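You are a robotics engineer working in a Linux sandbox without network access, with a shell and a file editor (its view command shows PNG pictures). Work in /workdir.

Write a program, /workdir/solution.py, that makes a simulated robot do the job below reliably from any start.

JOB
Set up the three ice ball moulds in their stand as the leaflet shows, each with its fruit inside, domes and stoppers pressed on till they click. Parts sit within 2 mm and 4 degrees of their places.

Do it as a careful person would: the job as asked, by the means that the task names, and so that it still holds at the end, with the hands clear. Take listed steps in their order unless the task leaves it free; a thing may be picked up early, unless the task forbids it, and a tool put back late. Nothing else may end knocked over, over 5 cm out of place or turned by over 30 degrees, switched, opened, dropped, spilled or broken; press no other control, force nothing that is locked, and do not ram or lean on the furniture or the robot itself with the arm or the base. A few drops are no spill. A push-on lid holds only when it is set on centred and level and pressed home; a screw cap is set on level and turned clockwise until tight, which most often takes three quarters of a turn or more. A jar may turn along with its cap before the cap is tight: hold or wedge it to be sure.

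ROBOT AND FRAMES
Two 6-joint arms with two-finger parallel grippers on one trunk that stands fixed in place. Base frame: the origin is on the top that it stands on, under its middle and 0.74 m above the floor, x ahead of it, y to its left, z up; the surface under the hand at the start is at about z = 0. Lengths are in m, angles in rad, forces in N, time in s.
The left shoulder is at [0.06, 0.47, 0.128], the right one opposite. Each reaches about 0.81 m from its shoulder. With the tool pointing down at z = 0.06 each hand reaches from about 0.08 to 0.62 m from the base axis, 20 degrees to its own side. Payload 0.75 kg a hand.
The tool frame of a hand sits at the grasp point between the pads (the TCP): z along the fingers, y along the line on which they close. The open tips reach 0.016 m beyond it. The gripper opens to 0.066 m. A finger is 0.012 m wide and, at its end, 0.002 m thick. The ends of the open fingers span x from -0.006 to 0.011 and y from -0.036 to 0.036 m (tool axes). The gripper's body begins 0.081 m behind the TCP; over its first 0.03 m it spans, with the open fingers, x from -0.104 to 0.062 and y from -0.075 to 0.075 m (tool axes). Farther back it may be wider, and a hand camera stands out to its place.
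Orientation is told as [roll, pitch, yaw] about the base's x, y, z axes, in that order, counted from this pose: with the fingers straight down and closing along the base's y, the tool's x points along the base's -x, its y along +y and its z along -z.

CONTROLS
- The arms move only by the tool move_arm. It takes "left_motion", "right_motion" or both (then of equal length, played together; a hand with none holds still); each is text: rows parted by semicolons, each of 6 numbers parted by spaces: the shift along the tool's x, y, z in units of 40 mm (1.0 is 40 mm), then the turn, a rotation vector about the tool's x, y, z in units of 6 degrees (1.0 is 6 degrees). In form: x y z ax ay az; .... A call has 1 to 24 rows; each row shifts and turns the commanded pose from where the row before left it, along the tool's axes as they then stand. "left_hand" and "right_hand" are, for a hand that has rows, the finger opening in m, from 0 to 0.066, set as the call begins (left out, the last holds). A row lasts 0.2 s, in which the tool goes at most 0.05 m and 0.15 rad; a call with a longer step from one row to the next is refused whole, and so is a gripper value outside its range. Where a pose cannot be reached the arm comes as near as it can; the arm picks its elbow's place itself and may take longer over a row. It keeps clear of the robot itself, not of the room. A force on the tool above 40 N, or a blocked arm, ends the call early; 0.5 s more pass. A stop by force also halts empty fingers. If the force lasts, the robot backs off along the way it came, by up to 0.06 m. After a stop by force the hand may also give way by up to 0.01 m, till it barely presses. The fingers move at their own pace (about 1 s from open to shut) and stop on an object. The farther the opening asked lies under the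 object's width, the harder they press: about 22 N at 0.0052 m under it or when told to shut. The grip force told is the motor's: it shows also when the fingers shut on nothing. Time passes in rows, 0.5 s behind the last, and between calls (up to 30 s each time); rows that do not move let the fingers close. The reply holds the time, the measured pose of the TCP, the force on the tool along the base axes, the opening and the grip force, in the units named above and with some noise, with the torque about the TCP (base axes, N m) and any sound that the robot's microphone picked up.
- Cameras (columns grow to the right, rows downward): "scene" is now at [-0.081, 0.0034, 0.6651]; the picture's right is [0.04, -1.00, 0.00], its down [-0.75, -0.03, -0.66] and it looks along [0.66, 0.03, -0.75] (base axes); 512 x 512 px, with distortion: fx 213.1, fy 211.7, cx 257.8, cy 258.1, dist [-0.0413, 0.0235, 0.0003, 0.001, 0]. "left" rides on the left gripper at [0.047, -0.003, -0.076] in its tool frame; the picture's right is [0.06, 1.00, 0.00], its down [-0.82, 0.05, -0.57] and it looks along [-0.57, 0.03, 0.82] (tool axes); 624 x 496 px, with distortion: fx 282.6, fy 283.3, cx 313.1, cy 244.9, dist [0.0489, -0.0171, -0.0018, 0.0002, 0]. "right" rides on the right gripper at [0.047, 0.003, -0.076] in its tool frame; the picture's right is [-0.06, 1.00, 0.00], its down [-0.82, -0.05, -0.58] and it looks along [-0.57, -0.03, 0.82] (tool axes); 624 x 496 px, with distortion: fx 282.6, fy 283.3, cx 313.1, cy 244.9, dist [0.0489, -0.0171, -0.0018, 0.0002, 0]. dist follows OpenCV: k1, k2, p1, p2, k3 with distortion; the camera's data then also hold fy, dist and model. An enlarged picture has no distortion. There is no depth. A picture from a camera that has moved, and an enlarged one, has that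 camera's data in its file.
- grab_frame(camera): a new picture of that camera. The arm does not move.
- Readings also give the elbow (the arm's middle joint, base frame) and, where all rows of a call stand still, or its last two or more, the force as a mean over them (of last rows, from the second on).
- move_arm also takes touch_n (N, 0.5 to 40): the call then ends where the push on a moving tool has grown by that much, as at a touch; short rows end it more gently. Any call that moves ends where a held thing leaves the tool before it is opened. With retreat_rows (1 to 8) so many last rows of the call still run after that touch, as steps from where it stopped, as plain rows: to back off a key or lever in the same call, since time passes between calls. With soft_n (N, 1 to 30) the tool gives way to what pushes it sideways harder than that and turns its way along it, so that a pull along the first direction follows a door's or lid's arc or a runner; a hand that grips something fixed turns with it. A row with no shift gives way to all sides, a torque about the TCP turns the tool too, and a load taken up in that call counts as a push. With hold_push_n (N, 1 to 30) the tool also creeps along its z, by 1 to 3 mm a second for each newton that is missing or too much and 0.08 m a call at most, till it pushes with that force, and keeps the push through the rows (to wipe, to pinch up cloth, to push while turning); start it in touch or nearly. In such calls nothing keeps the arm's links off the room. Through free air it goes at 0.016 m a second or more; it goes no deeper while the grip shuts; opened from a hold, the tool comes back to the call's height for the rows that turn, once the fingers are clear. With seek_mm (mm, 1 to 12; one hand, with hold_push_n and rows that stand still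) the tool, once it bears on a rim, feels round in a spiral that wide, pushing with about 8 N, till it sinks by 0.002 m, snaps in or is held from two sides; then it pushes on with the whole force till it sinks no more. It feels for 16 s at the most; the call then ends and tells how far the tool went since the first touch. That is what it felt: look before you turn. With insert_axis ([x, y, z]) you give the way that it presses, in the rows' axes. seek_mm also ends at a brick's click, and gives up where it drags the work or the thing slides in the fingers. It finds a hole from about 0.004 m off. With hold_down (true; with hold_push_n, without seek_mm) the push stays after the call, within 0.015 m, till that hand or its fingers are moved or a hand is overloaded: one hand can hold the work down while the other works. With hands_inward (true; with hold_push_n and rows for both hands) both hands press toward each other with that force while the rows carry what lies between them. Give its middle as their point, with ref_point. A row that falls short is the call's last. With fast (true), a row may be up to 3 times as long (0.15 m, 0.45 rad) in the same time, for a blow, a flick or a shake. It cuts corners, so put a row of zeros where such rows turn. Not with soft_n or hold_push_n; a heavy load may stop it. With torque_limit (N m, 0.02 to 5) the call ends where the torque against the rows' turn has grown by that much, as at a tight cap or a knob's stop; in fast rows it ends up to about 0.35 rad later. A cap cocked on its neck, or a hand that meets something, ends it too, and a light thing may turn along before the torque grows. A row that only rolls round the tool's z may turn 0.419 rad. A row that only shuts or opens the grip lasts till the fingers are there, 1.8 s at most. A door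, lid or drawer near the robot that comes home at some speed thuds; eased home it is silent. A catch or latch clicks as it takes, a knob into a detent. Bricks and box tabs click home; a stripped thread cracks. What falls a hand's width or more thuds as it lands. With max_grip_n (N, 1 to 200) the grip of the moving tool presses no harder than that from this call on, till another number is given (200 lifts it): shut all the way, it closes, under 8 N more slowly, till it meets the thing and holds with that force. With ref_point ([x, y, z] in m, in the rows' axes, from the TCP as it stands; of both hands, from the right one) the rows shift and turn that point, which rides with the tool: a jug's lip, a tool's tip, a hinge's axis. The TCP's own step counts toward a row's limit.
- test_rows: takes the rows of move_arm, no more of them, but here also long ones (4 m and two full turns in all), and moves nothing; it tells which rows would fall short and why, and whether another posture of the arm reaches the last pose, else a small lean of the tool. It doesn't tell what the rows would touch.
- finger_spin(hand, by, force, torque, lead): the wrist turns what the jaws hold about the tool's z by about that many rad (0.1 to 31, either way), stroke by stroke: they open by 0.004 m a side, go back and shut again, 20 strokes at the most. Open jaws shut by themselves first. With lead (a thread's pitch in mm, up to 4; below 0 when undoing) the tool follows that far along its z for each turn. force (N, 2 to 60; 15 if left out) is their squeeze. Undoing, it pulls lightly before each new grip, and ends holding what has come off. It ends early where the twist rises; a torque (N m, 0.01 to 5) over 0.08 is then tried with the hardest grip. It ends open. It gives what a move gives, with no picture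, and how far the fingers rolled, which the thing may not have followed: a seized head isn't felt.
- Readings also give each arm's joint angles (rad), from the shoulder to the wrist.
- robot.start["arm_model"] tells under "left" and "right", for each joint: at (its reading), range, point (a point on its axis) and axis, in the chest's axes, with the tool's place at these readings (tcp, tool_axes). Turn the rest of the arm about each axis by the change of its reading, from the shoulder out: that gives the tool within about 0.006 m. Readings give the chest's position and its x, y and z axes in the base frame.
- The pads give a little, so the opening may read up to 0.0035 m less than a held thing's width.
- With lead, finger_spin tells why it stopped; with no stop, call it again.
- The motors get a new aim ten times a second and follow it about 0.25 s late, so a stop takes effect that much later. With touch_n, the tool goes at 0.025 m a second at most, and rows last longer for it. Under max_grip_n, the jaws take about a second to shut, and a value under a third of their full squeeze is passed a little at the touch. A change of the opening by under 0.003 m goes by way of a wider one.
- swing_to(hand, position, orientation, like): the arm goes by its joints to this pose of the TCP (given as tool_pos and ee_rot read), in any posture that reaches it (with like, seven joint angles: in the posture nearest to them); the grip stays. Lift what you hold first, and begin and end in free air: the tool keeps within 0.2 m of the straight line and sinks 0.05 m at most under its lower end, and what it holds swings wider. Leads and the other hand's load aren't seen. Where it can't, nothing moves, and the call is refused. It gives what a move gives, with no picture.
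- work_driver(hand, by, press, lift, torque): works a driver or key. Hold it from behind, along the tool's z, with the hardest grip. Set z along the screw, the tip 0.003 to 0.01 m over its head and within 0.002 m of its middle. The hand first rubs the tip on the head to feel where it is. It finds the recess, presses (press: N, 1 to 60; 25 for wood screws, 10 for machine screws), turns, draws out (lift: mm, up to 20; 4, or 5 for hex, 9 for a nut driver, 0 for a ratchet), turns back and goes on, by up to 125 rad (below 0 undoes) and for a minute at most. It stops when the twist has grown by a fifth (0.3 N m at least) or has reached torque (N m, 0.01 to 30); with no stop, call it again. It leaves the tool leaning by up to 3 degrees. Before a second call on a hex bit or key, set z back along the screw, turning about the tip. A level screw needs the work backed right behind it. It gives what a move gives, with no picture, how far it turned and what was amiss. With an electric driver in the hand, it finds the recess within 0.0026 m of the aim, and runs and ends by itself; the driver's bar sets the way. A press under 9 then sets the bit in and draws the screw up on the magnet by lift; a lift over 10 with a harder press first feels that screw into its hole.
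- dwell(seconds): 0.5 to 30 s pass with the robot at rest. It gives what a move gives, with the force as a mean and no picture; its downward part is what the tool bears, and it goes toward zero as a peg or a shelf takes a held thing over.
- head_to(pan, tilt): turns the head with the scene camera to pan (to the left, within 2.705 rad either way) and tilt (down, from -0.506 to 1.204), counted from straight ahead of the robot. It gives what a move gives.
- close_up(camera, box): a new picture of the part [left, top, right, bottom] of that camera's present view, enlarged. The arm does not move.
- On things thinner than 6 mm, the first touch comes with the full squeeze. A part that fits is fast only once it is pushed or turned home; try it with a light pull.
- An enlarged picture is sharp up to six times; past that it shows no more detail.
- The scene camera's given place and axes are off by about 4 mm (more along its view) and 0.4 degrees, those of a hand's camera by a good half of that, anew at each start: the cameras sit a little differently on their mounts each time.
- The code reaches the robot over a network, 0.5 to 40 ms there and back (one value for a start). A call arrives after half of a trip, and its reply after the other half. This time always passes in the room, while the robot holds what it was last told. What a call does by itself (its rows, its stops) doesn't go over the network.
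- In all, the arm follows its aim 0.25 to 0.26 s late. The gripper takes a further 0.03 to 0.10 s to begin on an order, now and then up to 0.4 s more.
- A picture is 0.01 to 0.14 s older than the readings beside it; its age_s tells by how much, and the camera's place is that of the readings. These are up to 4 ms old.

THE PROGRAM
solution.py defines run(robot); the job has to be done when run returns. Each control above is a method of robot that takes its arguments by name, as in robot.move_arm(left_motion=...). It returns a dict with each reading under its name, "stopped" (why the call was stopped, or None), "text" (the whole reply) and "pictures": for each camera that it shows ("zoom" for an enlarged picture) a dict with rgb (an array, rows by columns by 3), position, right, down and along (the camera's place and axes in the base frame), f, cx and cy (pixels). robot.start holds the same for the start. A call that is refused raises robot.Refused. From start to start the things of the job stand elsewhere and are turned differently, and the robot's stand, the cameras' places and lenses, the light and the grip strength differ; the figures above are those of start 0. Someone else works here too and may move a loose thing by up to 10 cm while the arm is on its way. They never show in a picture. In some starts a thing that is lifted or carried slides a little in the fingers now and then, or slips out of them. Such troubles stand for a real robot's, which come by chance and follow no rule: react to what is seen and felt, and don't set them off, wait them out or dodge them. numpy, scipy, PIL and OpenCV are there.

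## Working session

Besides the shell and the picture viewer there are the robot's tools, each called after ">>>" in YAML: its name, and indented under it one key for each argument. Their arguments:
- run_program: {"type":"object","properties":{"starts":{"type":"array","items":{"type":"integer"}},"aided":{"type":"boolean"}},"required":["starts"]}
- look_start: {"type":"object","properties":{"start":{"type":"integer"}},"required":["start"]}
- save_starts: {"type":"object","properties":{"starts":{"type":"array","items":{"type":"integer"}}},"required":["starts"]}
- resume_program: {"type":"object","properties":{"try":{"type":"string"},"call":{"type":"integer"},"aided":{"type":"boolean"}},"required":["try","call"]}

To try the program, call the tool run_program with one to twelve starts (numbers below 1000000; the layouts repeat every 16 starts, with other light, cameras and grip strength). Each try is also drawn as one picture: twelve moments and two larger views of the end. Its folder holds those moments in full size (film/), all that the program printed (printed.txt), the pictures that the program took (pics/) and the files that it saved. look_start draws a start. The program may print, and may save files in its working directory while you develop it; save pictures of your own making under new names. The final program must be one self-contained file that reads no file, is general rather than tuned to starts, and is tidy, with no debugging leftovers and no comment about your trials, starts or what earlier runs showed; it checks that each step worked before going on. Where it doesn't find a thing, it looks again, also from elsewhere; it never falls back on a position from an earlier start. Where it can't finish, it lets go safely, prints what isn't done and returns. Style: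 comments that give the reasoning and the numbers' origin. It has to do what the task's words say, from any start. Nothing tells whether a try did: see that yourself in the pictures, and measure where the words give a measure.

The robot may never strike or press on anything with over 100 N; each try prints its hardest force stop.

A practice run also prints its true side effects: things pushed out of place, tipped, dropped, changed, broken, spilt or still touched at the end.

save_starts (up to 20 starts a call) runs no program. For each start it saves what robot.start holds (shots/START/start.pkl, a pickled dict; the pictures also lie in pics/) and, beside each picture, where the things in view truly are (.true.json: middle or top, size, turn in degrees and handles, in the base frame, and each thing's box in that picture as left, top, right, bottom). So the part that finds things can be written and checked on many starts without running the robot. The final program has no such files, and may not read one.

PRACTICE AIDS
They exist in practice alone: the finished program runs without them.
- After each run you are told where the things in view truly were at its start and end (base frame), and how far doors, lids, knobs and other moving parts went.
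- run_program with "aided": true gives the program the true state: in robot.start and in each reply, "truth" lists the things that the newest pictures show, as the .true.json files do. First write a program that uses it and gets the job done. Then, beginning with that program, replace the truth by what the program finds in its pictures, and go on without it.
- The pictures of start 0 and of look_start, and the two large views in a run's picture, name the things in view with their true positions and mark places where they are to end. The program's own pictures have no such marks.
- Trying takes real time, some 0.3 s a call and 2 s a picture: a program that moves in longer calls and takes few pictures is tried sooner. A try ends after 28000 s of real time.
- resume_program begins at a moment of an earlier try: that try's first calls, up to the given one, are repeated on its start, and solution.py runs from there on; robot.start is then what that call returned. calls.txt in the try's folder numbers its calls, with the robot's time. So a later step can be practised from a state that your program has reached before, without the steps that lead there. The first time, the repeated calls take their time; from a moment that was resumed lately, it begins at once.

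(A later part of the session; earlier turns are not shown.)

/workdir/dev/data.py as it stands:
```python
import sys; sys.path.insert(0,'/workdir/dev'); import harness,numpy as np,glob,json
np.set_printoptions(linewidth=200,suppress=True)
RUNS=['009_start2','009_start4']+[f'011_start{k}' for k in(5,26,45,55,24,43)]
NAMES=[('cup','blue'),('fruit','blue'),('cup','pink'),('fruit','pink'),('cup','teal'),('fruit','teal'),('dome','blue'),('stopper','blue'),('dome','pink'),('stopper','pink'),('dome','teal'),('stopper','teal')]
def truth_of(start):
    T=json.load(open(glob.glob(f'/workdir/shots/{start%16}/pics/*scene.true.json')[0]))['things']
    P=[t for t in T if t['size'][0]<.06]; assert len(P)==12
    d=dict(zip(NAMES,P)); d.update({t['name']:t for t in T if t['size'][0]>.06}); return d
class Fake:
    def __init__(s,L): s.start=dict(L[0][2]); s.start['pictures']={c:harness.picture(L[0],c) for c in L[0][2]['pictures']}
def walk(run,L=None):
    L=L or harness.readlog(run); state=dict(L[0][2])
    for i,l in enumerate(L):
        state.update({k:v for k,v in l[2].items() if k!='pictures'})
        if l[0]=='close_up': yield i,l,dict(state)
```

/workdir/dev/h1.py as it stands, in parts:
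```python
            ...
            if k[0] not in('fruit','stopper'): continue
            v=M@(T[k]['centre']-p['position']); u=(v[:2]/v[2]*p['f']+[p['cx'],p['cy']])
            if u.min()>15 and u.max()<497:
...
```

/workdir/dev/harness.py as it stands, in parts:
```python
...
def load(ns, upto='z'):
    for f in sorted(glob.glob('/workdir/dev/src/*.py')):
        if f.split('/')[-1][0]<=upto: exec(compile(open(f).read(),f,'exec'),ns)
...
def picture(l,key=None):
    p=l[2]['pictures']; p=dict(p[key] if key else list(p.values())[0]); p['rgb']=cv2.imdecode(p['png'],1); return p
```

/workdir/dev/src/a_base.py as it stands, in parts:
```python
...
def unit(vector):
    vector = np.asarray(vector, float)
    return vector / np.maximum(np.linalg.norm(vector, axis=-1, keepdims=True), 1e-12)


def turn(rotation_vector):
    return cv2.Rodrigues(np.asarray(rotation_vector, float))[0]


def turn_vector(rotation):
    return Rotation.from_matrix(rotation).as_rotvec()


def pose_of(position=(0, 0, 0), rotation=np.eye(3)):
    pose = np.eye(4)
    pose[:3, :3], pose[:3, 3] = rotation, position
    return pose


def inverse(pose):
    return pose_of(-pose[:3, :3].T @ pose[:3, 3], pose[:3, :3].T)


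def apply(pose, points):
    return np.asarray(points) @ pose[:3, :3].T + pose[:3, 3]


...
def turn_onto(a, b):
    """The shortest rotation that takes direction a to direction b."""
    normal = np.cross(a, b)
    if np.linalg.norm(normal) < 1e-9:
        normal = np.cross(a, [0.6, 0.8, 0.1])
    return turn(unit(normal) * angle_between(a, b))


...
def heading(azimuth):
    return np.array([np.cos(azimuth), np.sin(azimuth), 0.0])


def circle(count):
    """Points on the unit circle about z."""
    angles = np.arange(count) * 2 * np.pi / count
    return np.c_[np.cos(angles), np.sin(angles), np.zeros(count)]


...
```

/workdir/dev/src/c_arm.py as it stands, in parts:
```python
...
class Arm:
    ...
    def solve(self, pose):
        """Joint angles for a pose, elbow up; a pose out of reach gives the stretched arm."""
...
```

View /workdir/view/a.png

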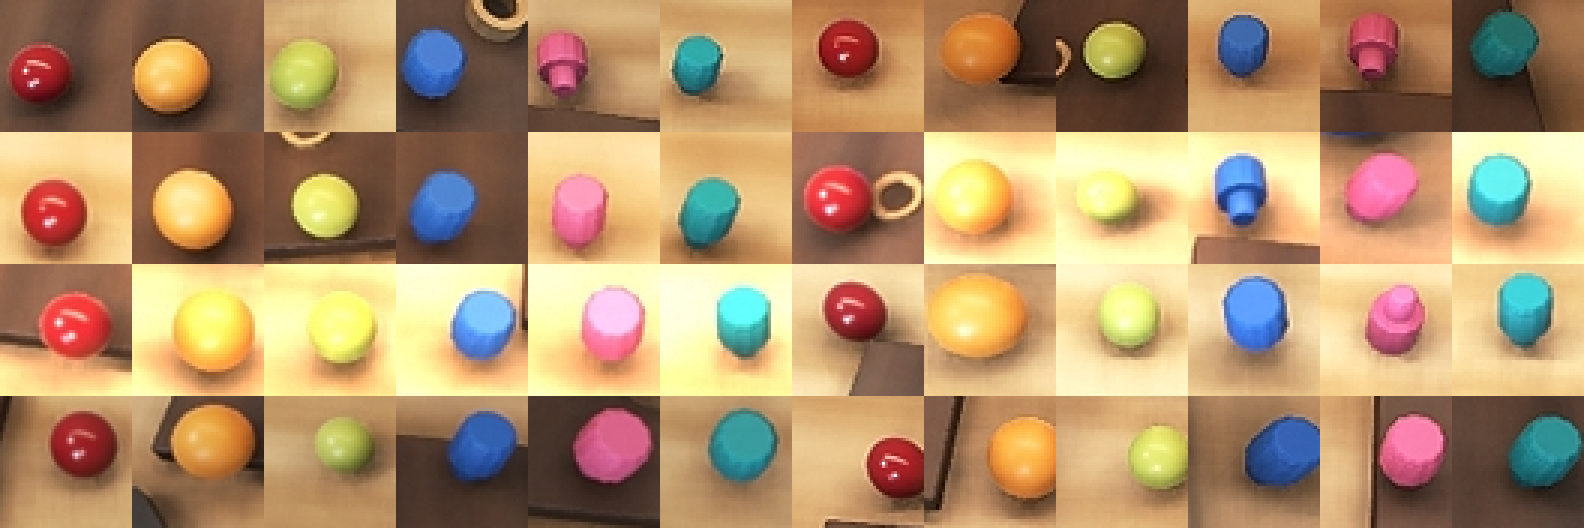

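View /workdir/view/b.png

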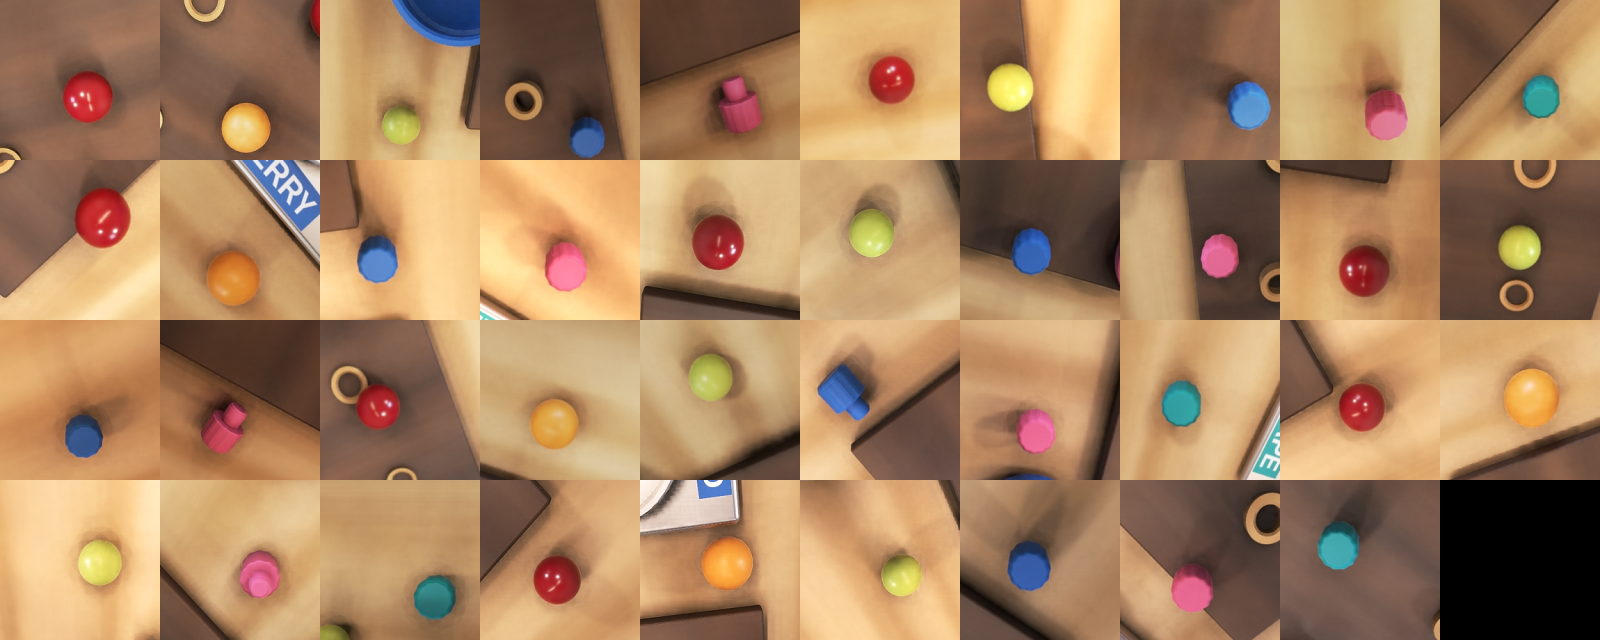

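```bash
cd /workdir/dev; cat > src/b_vision.py <<'E'

# ---------------------------------------------------------------- pictures

HUES = {"blue": 220, "pink": 338, "teal": 174}       # of the silicone parts and their labels, degrees


def ramp(values, low, high):
    return np.clip((values - low) / (high - low), 0, 1)


def sample(image, pixels):
    """The image's values at pixels of any shape (..., 2), interpolated."""
    flat = pixels.reshape(-1, pixels.shape[-2], 2).astype(np.float32)
    values = cv2.remap(image, flat[..., 0], flat[..., 1], cv2.INTER_LINEAR, borderMode=cv2.BORDER_REPLICATE)
    return values.reshape(pixels.shape[:-1] + image.shape[2:])


def camera_pose(picture):
    axes = np.column_stack([picture["right"], picture["down"], picture["along"]])
    return pose_of(picture["position"], Rotation.from_matrix(axes).as_matrix())


class Lens:
    """A pinhole camera at a pose (x right, y down, z along the view)."""

    def __init__(self, picture, pose):
        self.pose, self.focal = pose, picture["f"]
        self.centre = np.array([picture["cx"], picture["cy"]])
        self.size = np.array(np.shape(picture["rgb"])[1::-1])

    @property
    def eye(self):
        return self.pose[:3, 3]

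    def project(self, points):
        local = (np.asarray(points) - self.eye) @ self.pose[:3, :3]
        return local[..., :2] / np.maximum(local[..., 2:], 0.005) * self.focal + self.centre

    def rays(self, pixels):
        flat = (np.asarray(pixels, float) - self.centre) / self.focal
        return unit(np.concatenate([flat, np.ones_like(flat[..., :1])], axis=-1)) @ self.pose[:3, :3].T

    def on_level(self, pixels, height):
        rays = self.rays(pixels)
        return self.eye + rays * (height - self.eye[2]) / np.minimum(rays[..., 2:], -0.05)

    def scale(self, point):
        """Pixels per metre at a point."""
        return self.focal / max((point - self.eye) @ self.pose[:3, 2], 0.02)

    def box_around(self, points):
        pixels = self.project(points)
        corners = np.clip([pixels.min(axis=0), pixels.max(axis=0)], 0, self.size)
        return [int(value) for value in corners.ravel()]


class View(Lens):
    """An enlarged picture (these have no distortion), with what is derived from it."""

    def __init__(self, picture, pose):
        super().__init__(picture, pose)
        self.rgb = cv2.GaussianBlur(np.asarray(picture["rgb"], np.float32), (0, 0), 0.8)
        self.hidden = self.blank()        # pixels that show the fingers or the thing they hold
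        self.hidden[:2] = self.hidden[-2:] = self.hidden[:, :2] = self.hidden[:, -2:] = 1
        self.cues = {}

    def blank(self):
        return np.zeros(self.rgb.shape[:2], np.uint8)

    def cover(self, hulls, grow=0):
        """The mask of convex bodies, each given by points in the base frame."""
        mask = self.blank()
        for points in hulls:
            pixels = np.clip(self.project(points), -4000, 4000)
            cv2.fillConvexPoly(mask, cv2.convexHull(np.round(pixels * 8).astype(np.int32)), 1, shift=3)
        return cv2.dilate(mask, np.ones((2 * grow + 1,) * 2)) if grow else mask

    def cue(self, name):
        """An image that is higher, by about 1, on things of that sort than around them."""
        if name not in self.cues:
            self.cues[name] = self.make_cue(name).astype(np.float32)
        return self.cues[name]

    def make_cue(self, name):
        red, green, blue = np.moveaxis(np.log(self.rgb + 12), 2, 0)
        if name in HUES:
            hue, saturation, value = np.moveaxis(cv2.cvtColor(self.rgb, cv2.COLOR_RGB2HSV), 2, 0)
            off = np.abs((hue - HUES[name] + 180) % 360 - 180)
            return ramp(off, 30, 20) * ramp(saturation * value / (value + 20), 0.12, 0.28)
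        if name == "red":
            return 2 * (red - green)
        if name == "yellow":
            return 4 * (green - blue)
        if name == "grey":
            return 4 * (blue - red)
        brightness = np.log(self.rgb.mean(axis=2) + 12)
        return {"bright": 6, "dark": -2}[name] * brightness


# ---------------------------------------------------------------- shapes

class Edges:
    """Points on a body's visible edges, in its frame, with a step `across` each edge.

    The cue, if any, falls in that direction. Edges that are not `bold` have close neighbours, and
    are looked for only when the pose is nearly right.
    """

    def __init__(self, points, tangents, across=None, cue=None, bold=False, text=0):
        self.points, self.tangents, self.across = points, tangents, across
        self.cue, self.bold, self.text = cue, bold, text

    def only(self, keep):
        across = None if self.across is None else self.across[keep]
        return Edges(self.points[keep], self.tangents[keep], across, self.cue, self.bold, self.text)

    def moved(self, pose):
        across = None if self.across is None else self.across @ pose[:3, :3].T
        return Edges(apply(pose, self.points), self.tangents @ pose[:3, :3].T, across,
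                     self.cue, self.bold, self.text)


class Solid:
    """A body of revolution about z, from its profile: (radius, height) in mm, foot first."""

    GRID = 0.1 * MM

    def __init__(self, profile, creases):
        self.profile = np.array(profile, float) * MM
        self.radius, self.height = self.profile.max(axis=0)
        self.middle = UP * self.height / 2
        rings = [r * circle(32) + z * UP for r, z in self.profile]
        self.hulls = [np.vstack(pair) for pair, rise in zip(zip(rings, rings[1:]), np.diff(self.profile[:, 1]))
                      if rise > 0]
        spokes = [circle(int(np.clip(self.profile[k, 0] / (0.45 * MM), 20, 56))) for k in creases]
        self.crease_points = np.vstack([self.profile[k, 0] * out + self.profile[k, 1] * UP
                                        for k, out in zip(creases, spokes)])
        self.crease_tangents = np.cross(UP, np.vstack(spokes))
        # The cross-section, a little shrunk, tells whether a line of sight passes through the body.
        half = np.zeros((600, 400), np.uint8)
        cv2.fillPoly(half, [np.round(self.profile / self.GRID).astype(np.int32)], 1)
        self.section = cv2.erode(np.hstack([half[:, :0:-1], half]), np.ones((5, 5)), borderValue=0)[:, 399:]

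    def blocks(self, points, directions, distances):
        """Whether the lines from the points along the directions meet the body."""
        along = points[:, None] + directions[:, None] * distances[None, :, None]
        row = np.clip(along[..., 2] / self.GRID, 0, 599).astype(int)
        column = np.clip(np.hypot(along[..., 0], along[..., 1]) / self.GRID, 0, 399).astype(int)
        return self.section[row, column].any(axis=1)

    def grazed(self, eye):
        """Points where the view grazes the smooth flanks, and the tangents there."""
        points, tangents = [np.zeros((0, 3))], [np.zeros((0, 3))]
        distance, azimuth = np.hypot(eye[0], eye[1]), np.arctan2(eye[1], eye[0])
        for foot, run in zip(self.profile, np.diff(self.profile, axis=0)):
            length = np.linalg.norm(run)
            if run[1] <= 0 or length < 2.5 * MM:
                continue
            cosine = (run[1] * foot[0] - run[0] * (foot[1] - eye[2])) / (run[1] * distance + 1e-12)
            if abs(cosine) < 1:
                count = int(length / (1.5 * MM))
                spots = foot + run * (np.arange(count)[:, None] + 0.5) / count
                for out in (heading(azimuth + np.arccos(cosine)), heading(azimuth - np.arccos(cosine))):
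                    points.append(spots[:, :1] * out + spots[:, 1:] * UP)
                    tangents.append(np.tile(unit(run[0] * out + run[1] * UP), (count, 1)))
        return np.vstack(points), np.vstack(tangents)

    def edges(self, eye, cue):
        """The outline, with the cue falling across it, and the edges within it, as seen from eye."""
        points, tangents = self.grazed(eye)
        points, tangents = np.vstack([points, self.crease_points]), np.vstack([tangents, self.crease_tangents])
        size = 2.3 * max(self.radius, self.height / 2)
        seen = ~self.blocks(points, unit(eye - points), np.linspace(0.4 * MM, size, 70))
        points, tangents = points[seen], tangents[seen]
        sight = unit(points - eye)
        across = unit(np.cross(sight, tangents))
        depths = np.linspace(-size, size, 121)
        ahead, behind = (self.blocks(points + sign * 0.9 * MM * across, sight, depths) for sign in (1, -1))
        across[ahead] *= -1
        return [Edges(points, tangents, across, cue, bold=True).only(ahead != behind),
                Edges(points, tangents).only(ahead & behind)]

    def placed(self, pose):
        return [apply(pose, hull) for hull in self.hulls]


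class Ball:
    """A fruit; like a Solid, its frame sits at its foot."""

    def __init__(self, diameter):
        self.radius, self.height = diameter * MM / 2, diameter * MM
        self.middle = UP * self.radius
        self.shell = np.vstack([np.cos(rise) * circle(20) + np.sin(rise) * UP
                                for rise in np.linspace(-1.4, 1.4, 11)]) * self.radius + self.middle

    def edges(self, eye, cue):
        frame = turn_onto(UP, eye - self.middle)
        out, sine = circle(40) @ frame.T, self.radius / np.linalg.norm(eye - self.middle)
        points = self.middle + self.radius * (out * np.sqrt(max(0, 1 - sine ** 2)) + frame[:, 2] * sine)
        return [Edges(points, np.cross(frame[:, 2], out), out, cue, bold=True)]

    def placed(self, pose):
        return [apply(pose, self.shell)]


# The parts' sizes were measured in close pictures of them.
CUP = Solid([(0, 0), (27, 0), (28.5, 1.5), (28.5, 36), (26.6, 36), (25, 34.4), (25, 28), (24, 28),
             (22.2, 18.8), (17, 11), (9.2, 5.8), (0, 4)], creases=[1, 2, 3, 4])
DOME = Solid([(0, 26), (17, 17), (22.8, 0), (24.3, 1.5), (24.3, 7), (28.5, 7), (28.5, 16), (23.5, 16),
              (21.4, 20.2), (18.7, 23.5), (15.2, 26.1), (11, 28), (11, 41), (6.2, 41), (5.2, 40),
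              (5.2, 27), (0, 27)], creases=[2, 3, 5, 6, 7, 12, 14])
STOPPER = Solid([(0, 0), (3.9, 0), (4.9, 1), (4.9, 8.8), (8.8, 8.8), (8.8, 20.8), (7.6, 23), (0, 23)],
                creases=[1, 2, 4, 5, 6])


# ---------------------------------------------------------------- fitting shapes to pictures

def locate_edges(view, pose, edges, reach):
    """Search up to `reach` pixels across each edge point for the picture's edge.

    Returns the points in sight, their normals in the picture, the pixels found, and how
    convincing each is, from 0 to 1.
    """
    placed = edges.moved(pose)
    pixels = view.project(placed.points)
    inside = ((pixels > 0) & (pixels < view.size - 1)).all(axis=1)
    inside[inside] = view.hidden[pixels[inside, 1].astype(int), pixels[inside, 0].astype(int)] == 0
    if not inside.any():
        return np.zeros((0, 3)), np.zeros((0, 2)), np.zeros((0, 2)), np.zeros(0)
    placed, pixels = placed.only(inside), pixels[inside]
    along = unit(view.project(placed.points + 0.1 * MM * placed.tangents) - pixels)
    normals = along[:, ::-1] * [1, -1]
    steps = np.arange(-reach - 3, reach + 4.0)
    if edges.cue:
        outward = view.project(placed.points + 0.1 * MM * placed.across) - pixels
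        normals *= np.where((outward * normals).sum(axis=1) < 0, -1, 1)[:, None]
    lines = pixels[:, None] + normals[:, None] * steps[:, None]
    colours = (sample(view.rgb, lines + along[:, None]) + sample(view.rgb, lines - along[:, None])) / 2
    slopes = np.linalg.norm(colours[:, 2:] - colours[:, :-2], axis=2)
    strength = slopes[:, 2:-2] / (colours[:, 3:-3].mean(axis=2) + 60)
    strength = strength / (strength + 0.08)
    strength *= (slopes[:, 2:-2] >= slopes[:, 1:-3]) & (slopes[:, 2:-2] >= slopes[:, 3:-1])
    if edges.cue:
        cue = view.cue(edges.cue)
        if edges.text:                    # fill in the letters, which would pass for a label's edge
            letter = int(np.clip(edges.text * view.scale(placed.points[0]), 1, 15)) * 2 + 1
            cue = cv2.morphologyEx(cue, cv2.MORPH_CLOSE, np.ones((letter, letter)))
        levels = sample(cue, lines)
        strength *= np.clip(2 * (levels[:, :-6] - levels[:, 6:]), 0.3 if reach < 4 else 0, 1)
    strength *= sample(view.hidden, lines[:, 3:-3]) == 0
    rows = np.arange(len(pixels))
    best = np.argmax(strength * np.exp(-0.6 * (steps[3:-3] / reach) ** 2), axis=1)
    before, peak, after = (slopes[rows, best + k] for k in (1, 2, 3))
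    offsets = steps[best + 3] + np.clip(0.5 * (after - before) / np.maximum(2 * peak - before - after, 1e-6), -1, 1)
    return edges.points[inside], normals, pixels + normals * offsets[:, None], ramp(strength[rows, best], 0.15, 0.6)


def refine(view, pose, edges_of, pivot, spread, reaches, prior=None):
    """Move a body until its edges lie on the picture's.

    edges_of(eye) gives the edges seen from a point of the body's frame. `spread` holds the
    deviations to be expected from the prior pose: of the pivot's place along the base axes, and
    of the turn about them. Returns the pose and the information (inverse covariance) on it.
    """
    prior = pose if prior is None else prior
    stiffness = 1 / np.square(spread)
    information = np.diag(stiffness)
    for reach in reaches:
        groups = [edges for edges in edges_of(apply(inverse(pose), view.eye)) if edges.bold or reach <= 6]
        points, normals, found, trust = map(np.concatenate, zip(*(
            locate_edges(view, pose, edges, reach) for edges in groups)))
        for narrow in (1.0, 0.6, 0.4):
            world, centre = apply(pose, points), apply(pose, pivot)
            local = (world - view.eye) @ view.pose[:3, :3]
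            misses = ((found - view.project(world)) * normals).sum(axis=1)
            pull = np.c_[normals, -(normals * local[:, :2]).sum(axis=1) / local[:, 2]]
            pull = (pull * view.focal / local[:, 2:]) @ view.pose[:3, :3].T
            slopes = np.c_[pull, np.cross(world - centre, pull)]
            # Neighbouring points err alike, so each counts as if it were a pixel or two off.
            weights = trust / (1 + (misses / (narrow * reach * 0.7)) ** 2) ** 2 / max(1.0, reach / 4) ** 2
            drift = np.r_[centre - apply(prior, pivot), turn_vector(pose[:3, :3] @ prior[:3, :3].T)]
            information = slopes.T @ (slopes * weights[:, None]) + np.diag(stiffness)
            step = np.linalg.solve(information, slopes.T @ (weights * misses) - stiffness * drift)
            rotation = turn(step[3:]) @ pose[:3, :3]
            pose = pose_of(centre + step[:3] - rotation @ pivot, rotation)
    return pose, information


def support(view, pose, edges, within=1.0):
    """For each edge point in sight, how well the picture bears it out, from 0 to 1."""
    points, normals, found, trust = locate_edges(view, pose, edges, 3)
    misses = ((found - view.project(apply(pose, points))) * normals).sum(axis=1)
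    return trust * np.exp(-0.5 * (misses / within) ** 2)


def narrowing(reach):
    """Search widths from `reach` pixels down to 2."""
    widths = [int(np.clip(reach, 3, 40))]
    while widths[-1] > 3:
        widths.append(max(3, int(widths[-1] * 0.62)))
    return widths + [2, 2]
E
cat > h2.py <<'E'
from data import *; harness.load(globals())
for key in [k for k in NAMES if k[0] in('fruit','stopper')]+[('cup','pink')]:
  rows=[]
  for run in RUNS:
    T=truth_of(int(run.split('start')[1])); t=T[key]; best=None
    for i,l,st in walk(run):
        if l[3][0]!='survey': continue
        p=harness.picture(l); v=View(p,camera_pose(p)); u=v.project(t['centre'])
        if u.min()<25 or u.max()>490: continue
        shape={'fruit':Ball(t['size'][0]*1000),'stopper':STOPPER,'cup':CUP}[key[0]]; cue=key[1] if key[0]!='fruit' else 'red' if key[1]=='blue' else 'yellow'
        P=pose_of(t['centre']-shape.middle); P,_=refine(v,P,lambda e:shape.edges(e,cue),shape.middle,[.01,.01,.001,.05,.05,.05],narrowing(12))
        m=cv2.erode(v.cover(shape.placed(P)),np.ones((3,3)))>0; c=np.median(v.rgb[m],0); L=np.log(v.rgb+12); a=L[...,0]-L[...,1]; b=L[...,1]-L[...,2]
        ring=(v.cover(shape.placed(P),5)-v.cover(shape.placed(P),2))>0
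        sup=[support(v,P,e).mean().round(2) for e in shape.edges(apply(inverse(P),v.eye),cue)]
        best=f"{run[9:]:>3} rgb {c.round()} hue {cv2.cvtColor(c[None,None],cv2.COLOR_RGB2HSV)[0,0,0]:.0f} a {np.median(a[m]):.2f} b {np.median(b[m]):.2f} | around a {np.median(a[ring]):.2f} b {np.median(b[ring]):.2f} | sup {np.array(sup)} d {((apply(P,shape.middle)-t['centre'])*1000).round(1)[:2]}"
    rows.append(best)
  print(key); print('\n'.join(map(str,rows)))
E
python3 h2.py
```

```text
('fruit', 'blue')
  2 rgb [111.  62.  53.] hue 9 a 0.62 b 0.12 | around a 0.31 b 0.20 | sup [0.16] d [3.8 3. ]
  4 rgb [206.  55.  49.] hue 2 a 1.12 b 0.08 | around a 0.20 b 0.40 | sup [0.7] d [-4.   3.7]
  5 rgb [241.  67.  63.] hue 1 a 1.11 b 0.03 | around a 0.33 b 0.26 | sup [0.88] d [ 3.2 -1.2]
 26 rgb [143.  38.  37.] hue 0 a 1.08 b 0.00 | around a 0.26 b 0.34 | sup [0.91] d [ 8.1 -2.9]
 45 rgb [153.  34.  32.] hue 1 a 1.25 b 0.03 | around a 0.34 b 0.42 | sup [0.91] d [8.9 5.7]
 55 rgb [224.  58.  64.] hue 358 a 1.15 b -0.06 | around a 0.32 b 0.20 | sup [0.76] d [0.4 7. ]
 24 rgb [174.  52.  56.] hue 358 a 1.02 b -0.05 | around a 0.16 b 0.26 | sup [0.94] d [9.3 4.4]
 43 rgb [175.  48.  49.] hue 360 a 1.10 b -0.02 | around a 0.24 b 0.32 | sup [0.36] d [ 4.1 -9.4]
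('fruit', 'pink')
  2 rgb [244. 182.  83.] hue 37 a 0.27 b 0.66 | around a 0.30 b 0.21 | sup [0.87] d [-2.4  9.2]
  4 rgb [254. 204. 108.] hue 39 a 0.20 b 0.59 | around a 0.37 b 0.28 | sup [0.91] d [-3.7  2.1]
  5 rgb [255. 235.  99.] hue 53 a 0.07 b 0.77 | around a 0.11 b 0.39 | sup [0.95] d [ 1.8 -3.1]
 26 rgb [221. 150.  63.] hue 33 a 0.36 b 0.74 | around a 0.26 b 0.23 | sup [0.91] d [ 8.5 -0.9]
 45 rgb [209. 120.  46.] hue 27 a 0.51 b 0.80 | around a 0.34 b 0.34 | sup [0.9] d [7.5 6.5]
 55 rgb [255. 241. 115.] hue 54 a 0.05 b 0.66 | around a 0.13 b 0.35 | sup [0.86] d [0.6 6.9]
 24 rgb [254. 215. 109.] hue 44 a 0.15 b 0.62 | around a 0.20 b 0.30 | sup [0.81] d [5.3 2.5]
 43 rgb [182. 131.  80.] hue 30 a 0.30 b 0.34 | around a 0.30 b 0.33 | sup [0.21] d [3.1 3.3]
('fruit', 'teal')
  2 rgb [199. 203.  92.] hue 62 a -0.02 b 0.71 | around a 0.22 b 0.35 | sup [0.8] d [-2.2  8.2]
  4 rgb [233. 230. 110.] hue 58 a 0.02 b 0.66 | around a 0.33 b 0.27 | sup [0.95] d [-1.7  2.3]
  5 rgb [254. 254. 125.] hue 60 a 0.00 b 0.66 | around a 0.08 b 0.41 | sup [0.82] d [ 2.  -2.6]
 26 rgb [179. 180.  85.] hue 61 a -0.01 b 0.65 | around a 0.23 b 0.34 | sup [0.74] d [ 9.5 -2.2]
 45 rgb [185. 176.  78.] hue 55 a 0.03 b 0.75 | around a 0.35 b 0.26 | sup [0.9] d [7.7 6.3]
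 55 rgb [254. 253. 140.] hue 60 a 0.00 b 0.55 | around a 0.07 b 0.32 | sup [0.55] d [-0.   6.3]
 24 rgb [243. 249. 137.] hue 63 a -0.02 b 0.55 | around a 0.13 b 0.30 | sup [0.76] d [ 8.  -0.9]
 43 rgb [217. 216. 104.] hue 60 a -0.00 b 0.66 | around a 0.23 b 0.34 | sup [0.5] d [ 3.3 -9.3]
('stopper', 'blue')
  2 rgb [ 70. 118. 200.] hue 218 a -0.45 b -0.47 | around a 0.25 b 0.17 | sup [0.9  0.58] d [ 0.3 10.7]
  4 rgb [ 72. 121. 201.] hue 217 a -0.47 b -0.46 | around a 0.33 b 0.25 | sup [0.9  0.47] d [-5.3  8.1]
  5 rgb [120. 184. 244.] hue 209 a -0.40 b -0.26 | around a 0.21 b 0.35 | sup [0.93 0.52] d [ 1.7 -5. ]
 26 rgb [ 50.  93. 168.] hue 218 a -0.55 b -0.55 | around a 0.25 b 0.24 | sup [0.94 0.3 ] d [ 6.4 -5.4]
 45 rgb [ 59.  93. 152.] hue 218 a -0.43 b -0.44 | around a 0.32 b 0.40 | sup [0.97 0.5 ] d [7.7 4.6]
 55 rgb [ 93. 140. 222.] hue 218 a -0.44 b -0.43 | around a 0.10 b 0.32 | sup [0.77 0.46] d [2.8 6.7]
 24 rgb [ 94. 151. 242.] hue 217 a -0.46 b -0.44 | around a 0.16 b 0.28 | sup [0.97 0.49] d [4.4 0.3]
 43 rgb [ 50.  88. 157.] hue 219 a -0.50 b -0.55 | around a 0.26 b 0.30 | sup [0.96 0.52] d [ 3.8 -6.5]
('stopper', 'pink')
  2 rgb [204.  92. 119.] hue 346 a 0.74 b -0.27 | around a 0.26 b 0.32 | sup [0.62 0.46] d [ 0.7 13.4]
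  4 rgb [247. 128. 164.] hue 342 a 0.59 b -0.18 | around a 0.20 b 0.40 | sup [0.79 0.68] d [-6.9  5. ]
  5 rgb [253. 195. 223.] hue 331 a 0.25 b -0.18 | around a 0.00 b 0.35 | sup [0.74 0.6 ] d [ 1.6 -4.2]
 26 rgb [212.  98. 137.] hue 340 a 0.72 b -0.31 | around a 0.26 b 0.16 | sup [0.97 0.19] d [ 4.9 -4. ]
 45 rgb [185.  72.  87.] hue 352 a 0.86 b -0.21 | around a 0.36 b 0.40 | sup [0.69 0.71] d [8.6 4.9]
 55 rgb [254. 127. 178.] hue 336 a 0.63 b -0.32 | around a 0.29 b 0.29 | sup [0.84 0.31] d [2.9 4.5]
 24 rgb [226. 106. 149.] hue 339 a 0.69 b -0.32 | around a 0.14 b 0.28 | sup [0.87 0.72] d [ 2.2 -1.2]
 43 rgb [242. 122. 161.] hue 341 a 0.64 b -0.28 | around a 0.27 b 0.18 | sup [0.87 0.5 ] d [ 3.5 -6.3]
('stopper', 'teal')
  2 rgb [ 49. 148. 149.] hue 181 a -1.00 b -0.01 | around a 0.23 b 0.37 | sup [0.98 0.45] d [-1.  12.4]
  4 rgb [ 55. 155. 151.] hue 178 a -0.98 b 0.03 | around a 0.23 b 0.41 | sup [0.91 0.41] d [-7.5  8. ]
  5 rgb [ 97. 215. 206.] hue 175 a -0.84 b 0.02 | around a 0.00 b 0.26 | sup [0.94 0.5 ] d [ 2.4 -4.2]
 26 rgb [ 56. 151. 155.] hue 183 a -0.89 b -0.02 | around a 0.23 b 0.32 | sup [0.95 0.39] d [ 5.5 -3. ]
 45 rgb [ 35. 104. 101.] hue 178 a -0.90 b 0.02 | around a 0.32 b 0.27 | sup [0.94 0.35] d [7.3 4.1]
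 55 rgb [101. 227. 221.] hue 177 a -0.80 b 0.00 | around a 0.09 b 0.32 | sup [0.97 0.55] d [1.2 6.2]
 24 rgb [ 63. 176. 190.] hue 187 a -0.98 b -0.04 | around a 0.16 b 0.32 | sup [0.98 0.36] d [ 7.4 -1.2]
 43 rgb [ 40. 133. 140.] hue 184 a -1.00 b -0.04 | around a 0.26 b 0.18 | sup [0.84 0.56] d [ 3.4 -6.3]
('cup', 'pink')
  2 rgb [175.  68.  93.] hue 346 a 0.82 b -0.29 | around a 0.24 b 0.35 | sup [0.78 0.7 ] d [-2.1 10.2]
  4 rgb [201.  77. 103.] hue 347 a 0.85 b -0.25 | around a 0.26 b 0.39 | sup [0.54 0.7 ] d [-5.1  0.9]
  5 rgb [225.  86. 106.] hue 352 a 0.88 b -0.20 | around a 0.14 b 0.35 | sup [0.75 0.78] d [ 2.3 -2.3]
 26 rgb [152.  61.  88.] hue 342 a 0.82 b -0.31 | around a 0.28 b 0.16 | sup [0.97 0.58] d [ 8.4 -2. ]
 45 rgb [175.  64.  85.] hue 349 a 0.90 b -0.28 | around a 0.36 b 0.38 | sup [0.81 0.77] d [10.   6.6]
 55 rgb [238.  93. 130.] hue 345 a 0.84 b -0.31 | around a 0.18 b 0.32 | sup [0.82 0.69] d [1.5 6.5]
 24 rgb [199.  85. 125.] hue 339 a 0.78 b -0.37 | around a 0.20 b 0.25 | sup [0.79 0.77] d [8.  1.8]
 43 rgb [198.  79. 112.] hue 343 a 0.84 b -0.30 | around a 0.28 b 0.28 | sup [0.65 0.21] d [  4.3 -10.7]
```

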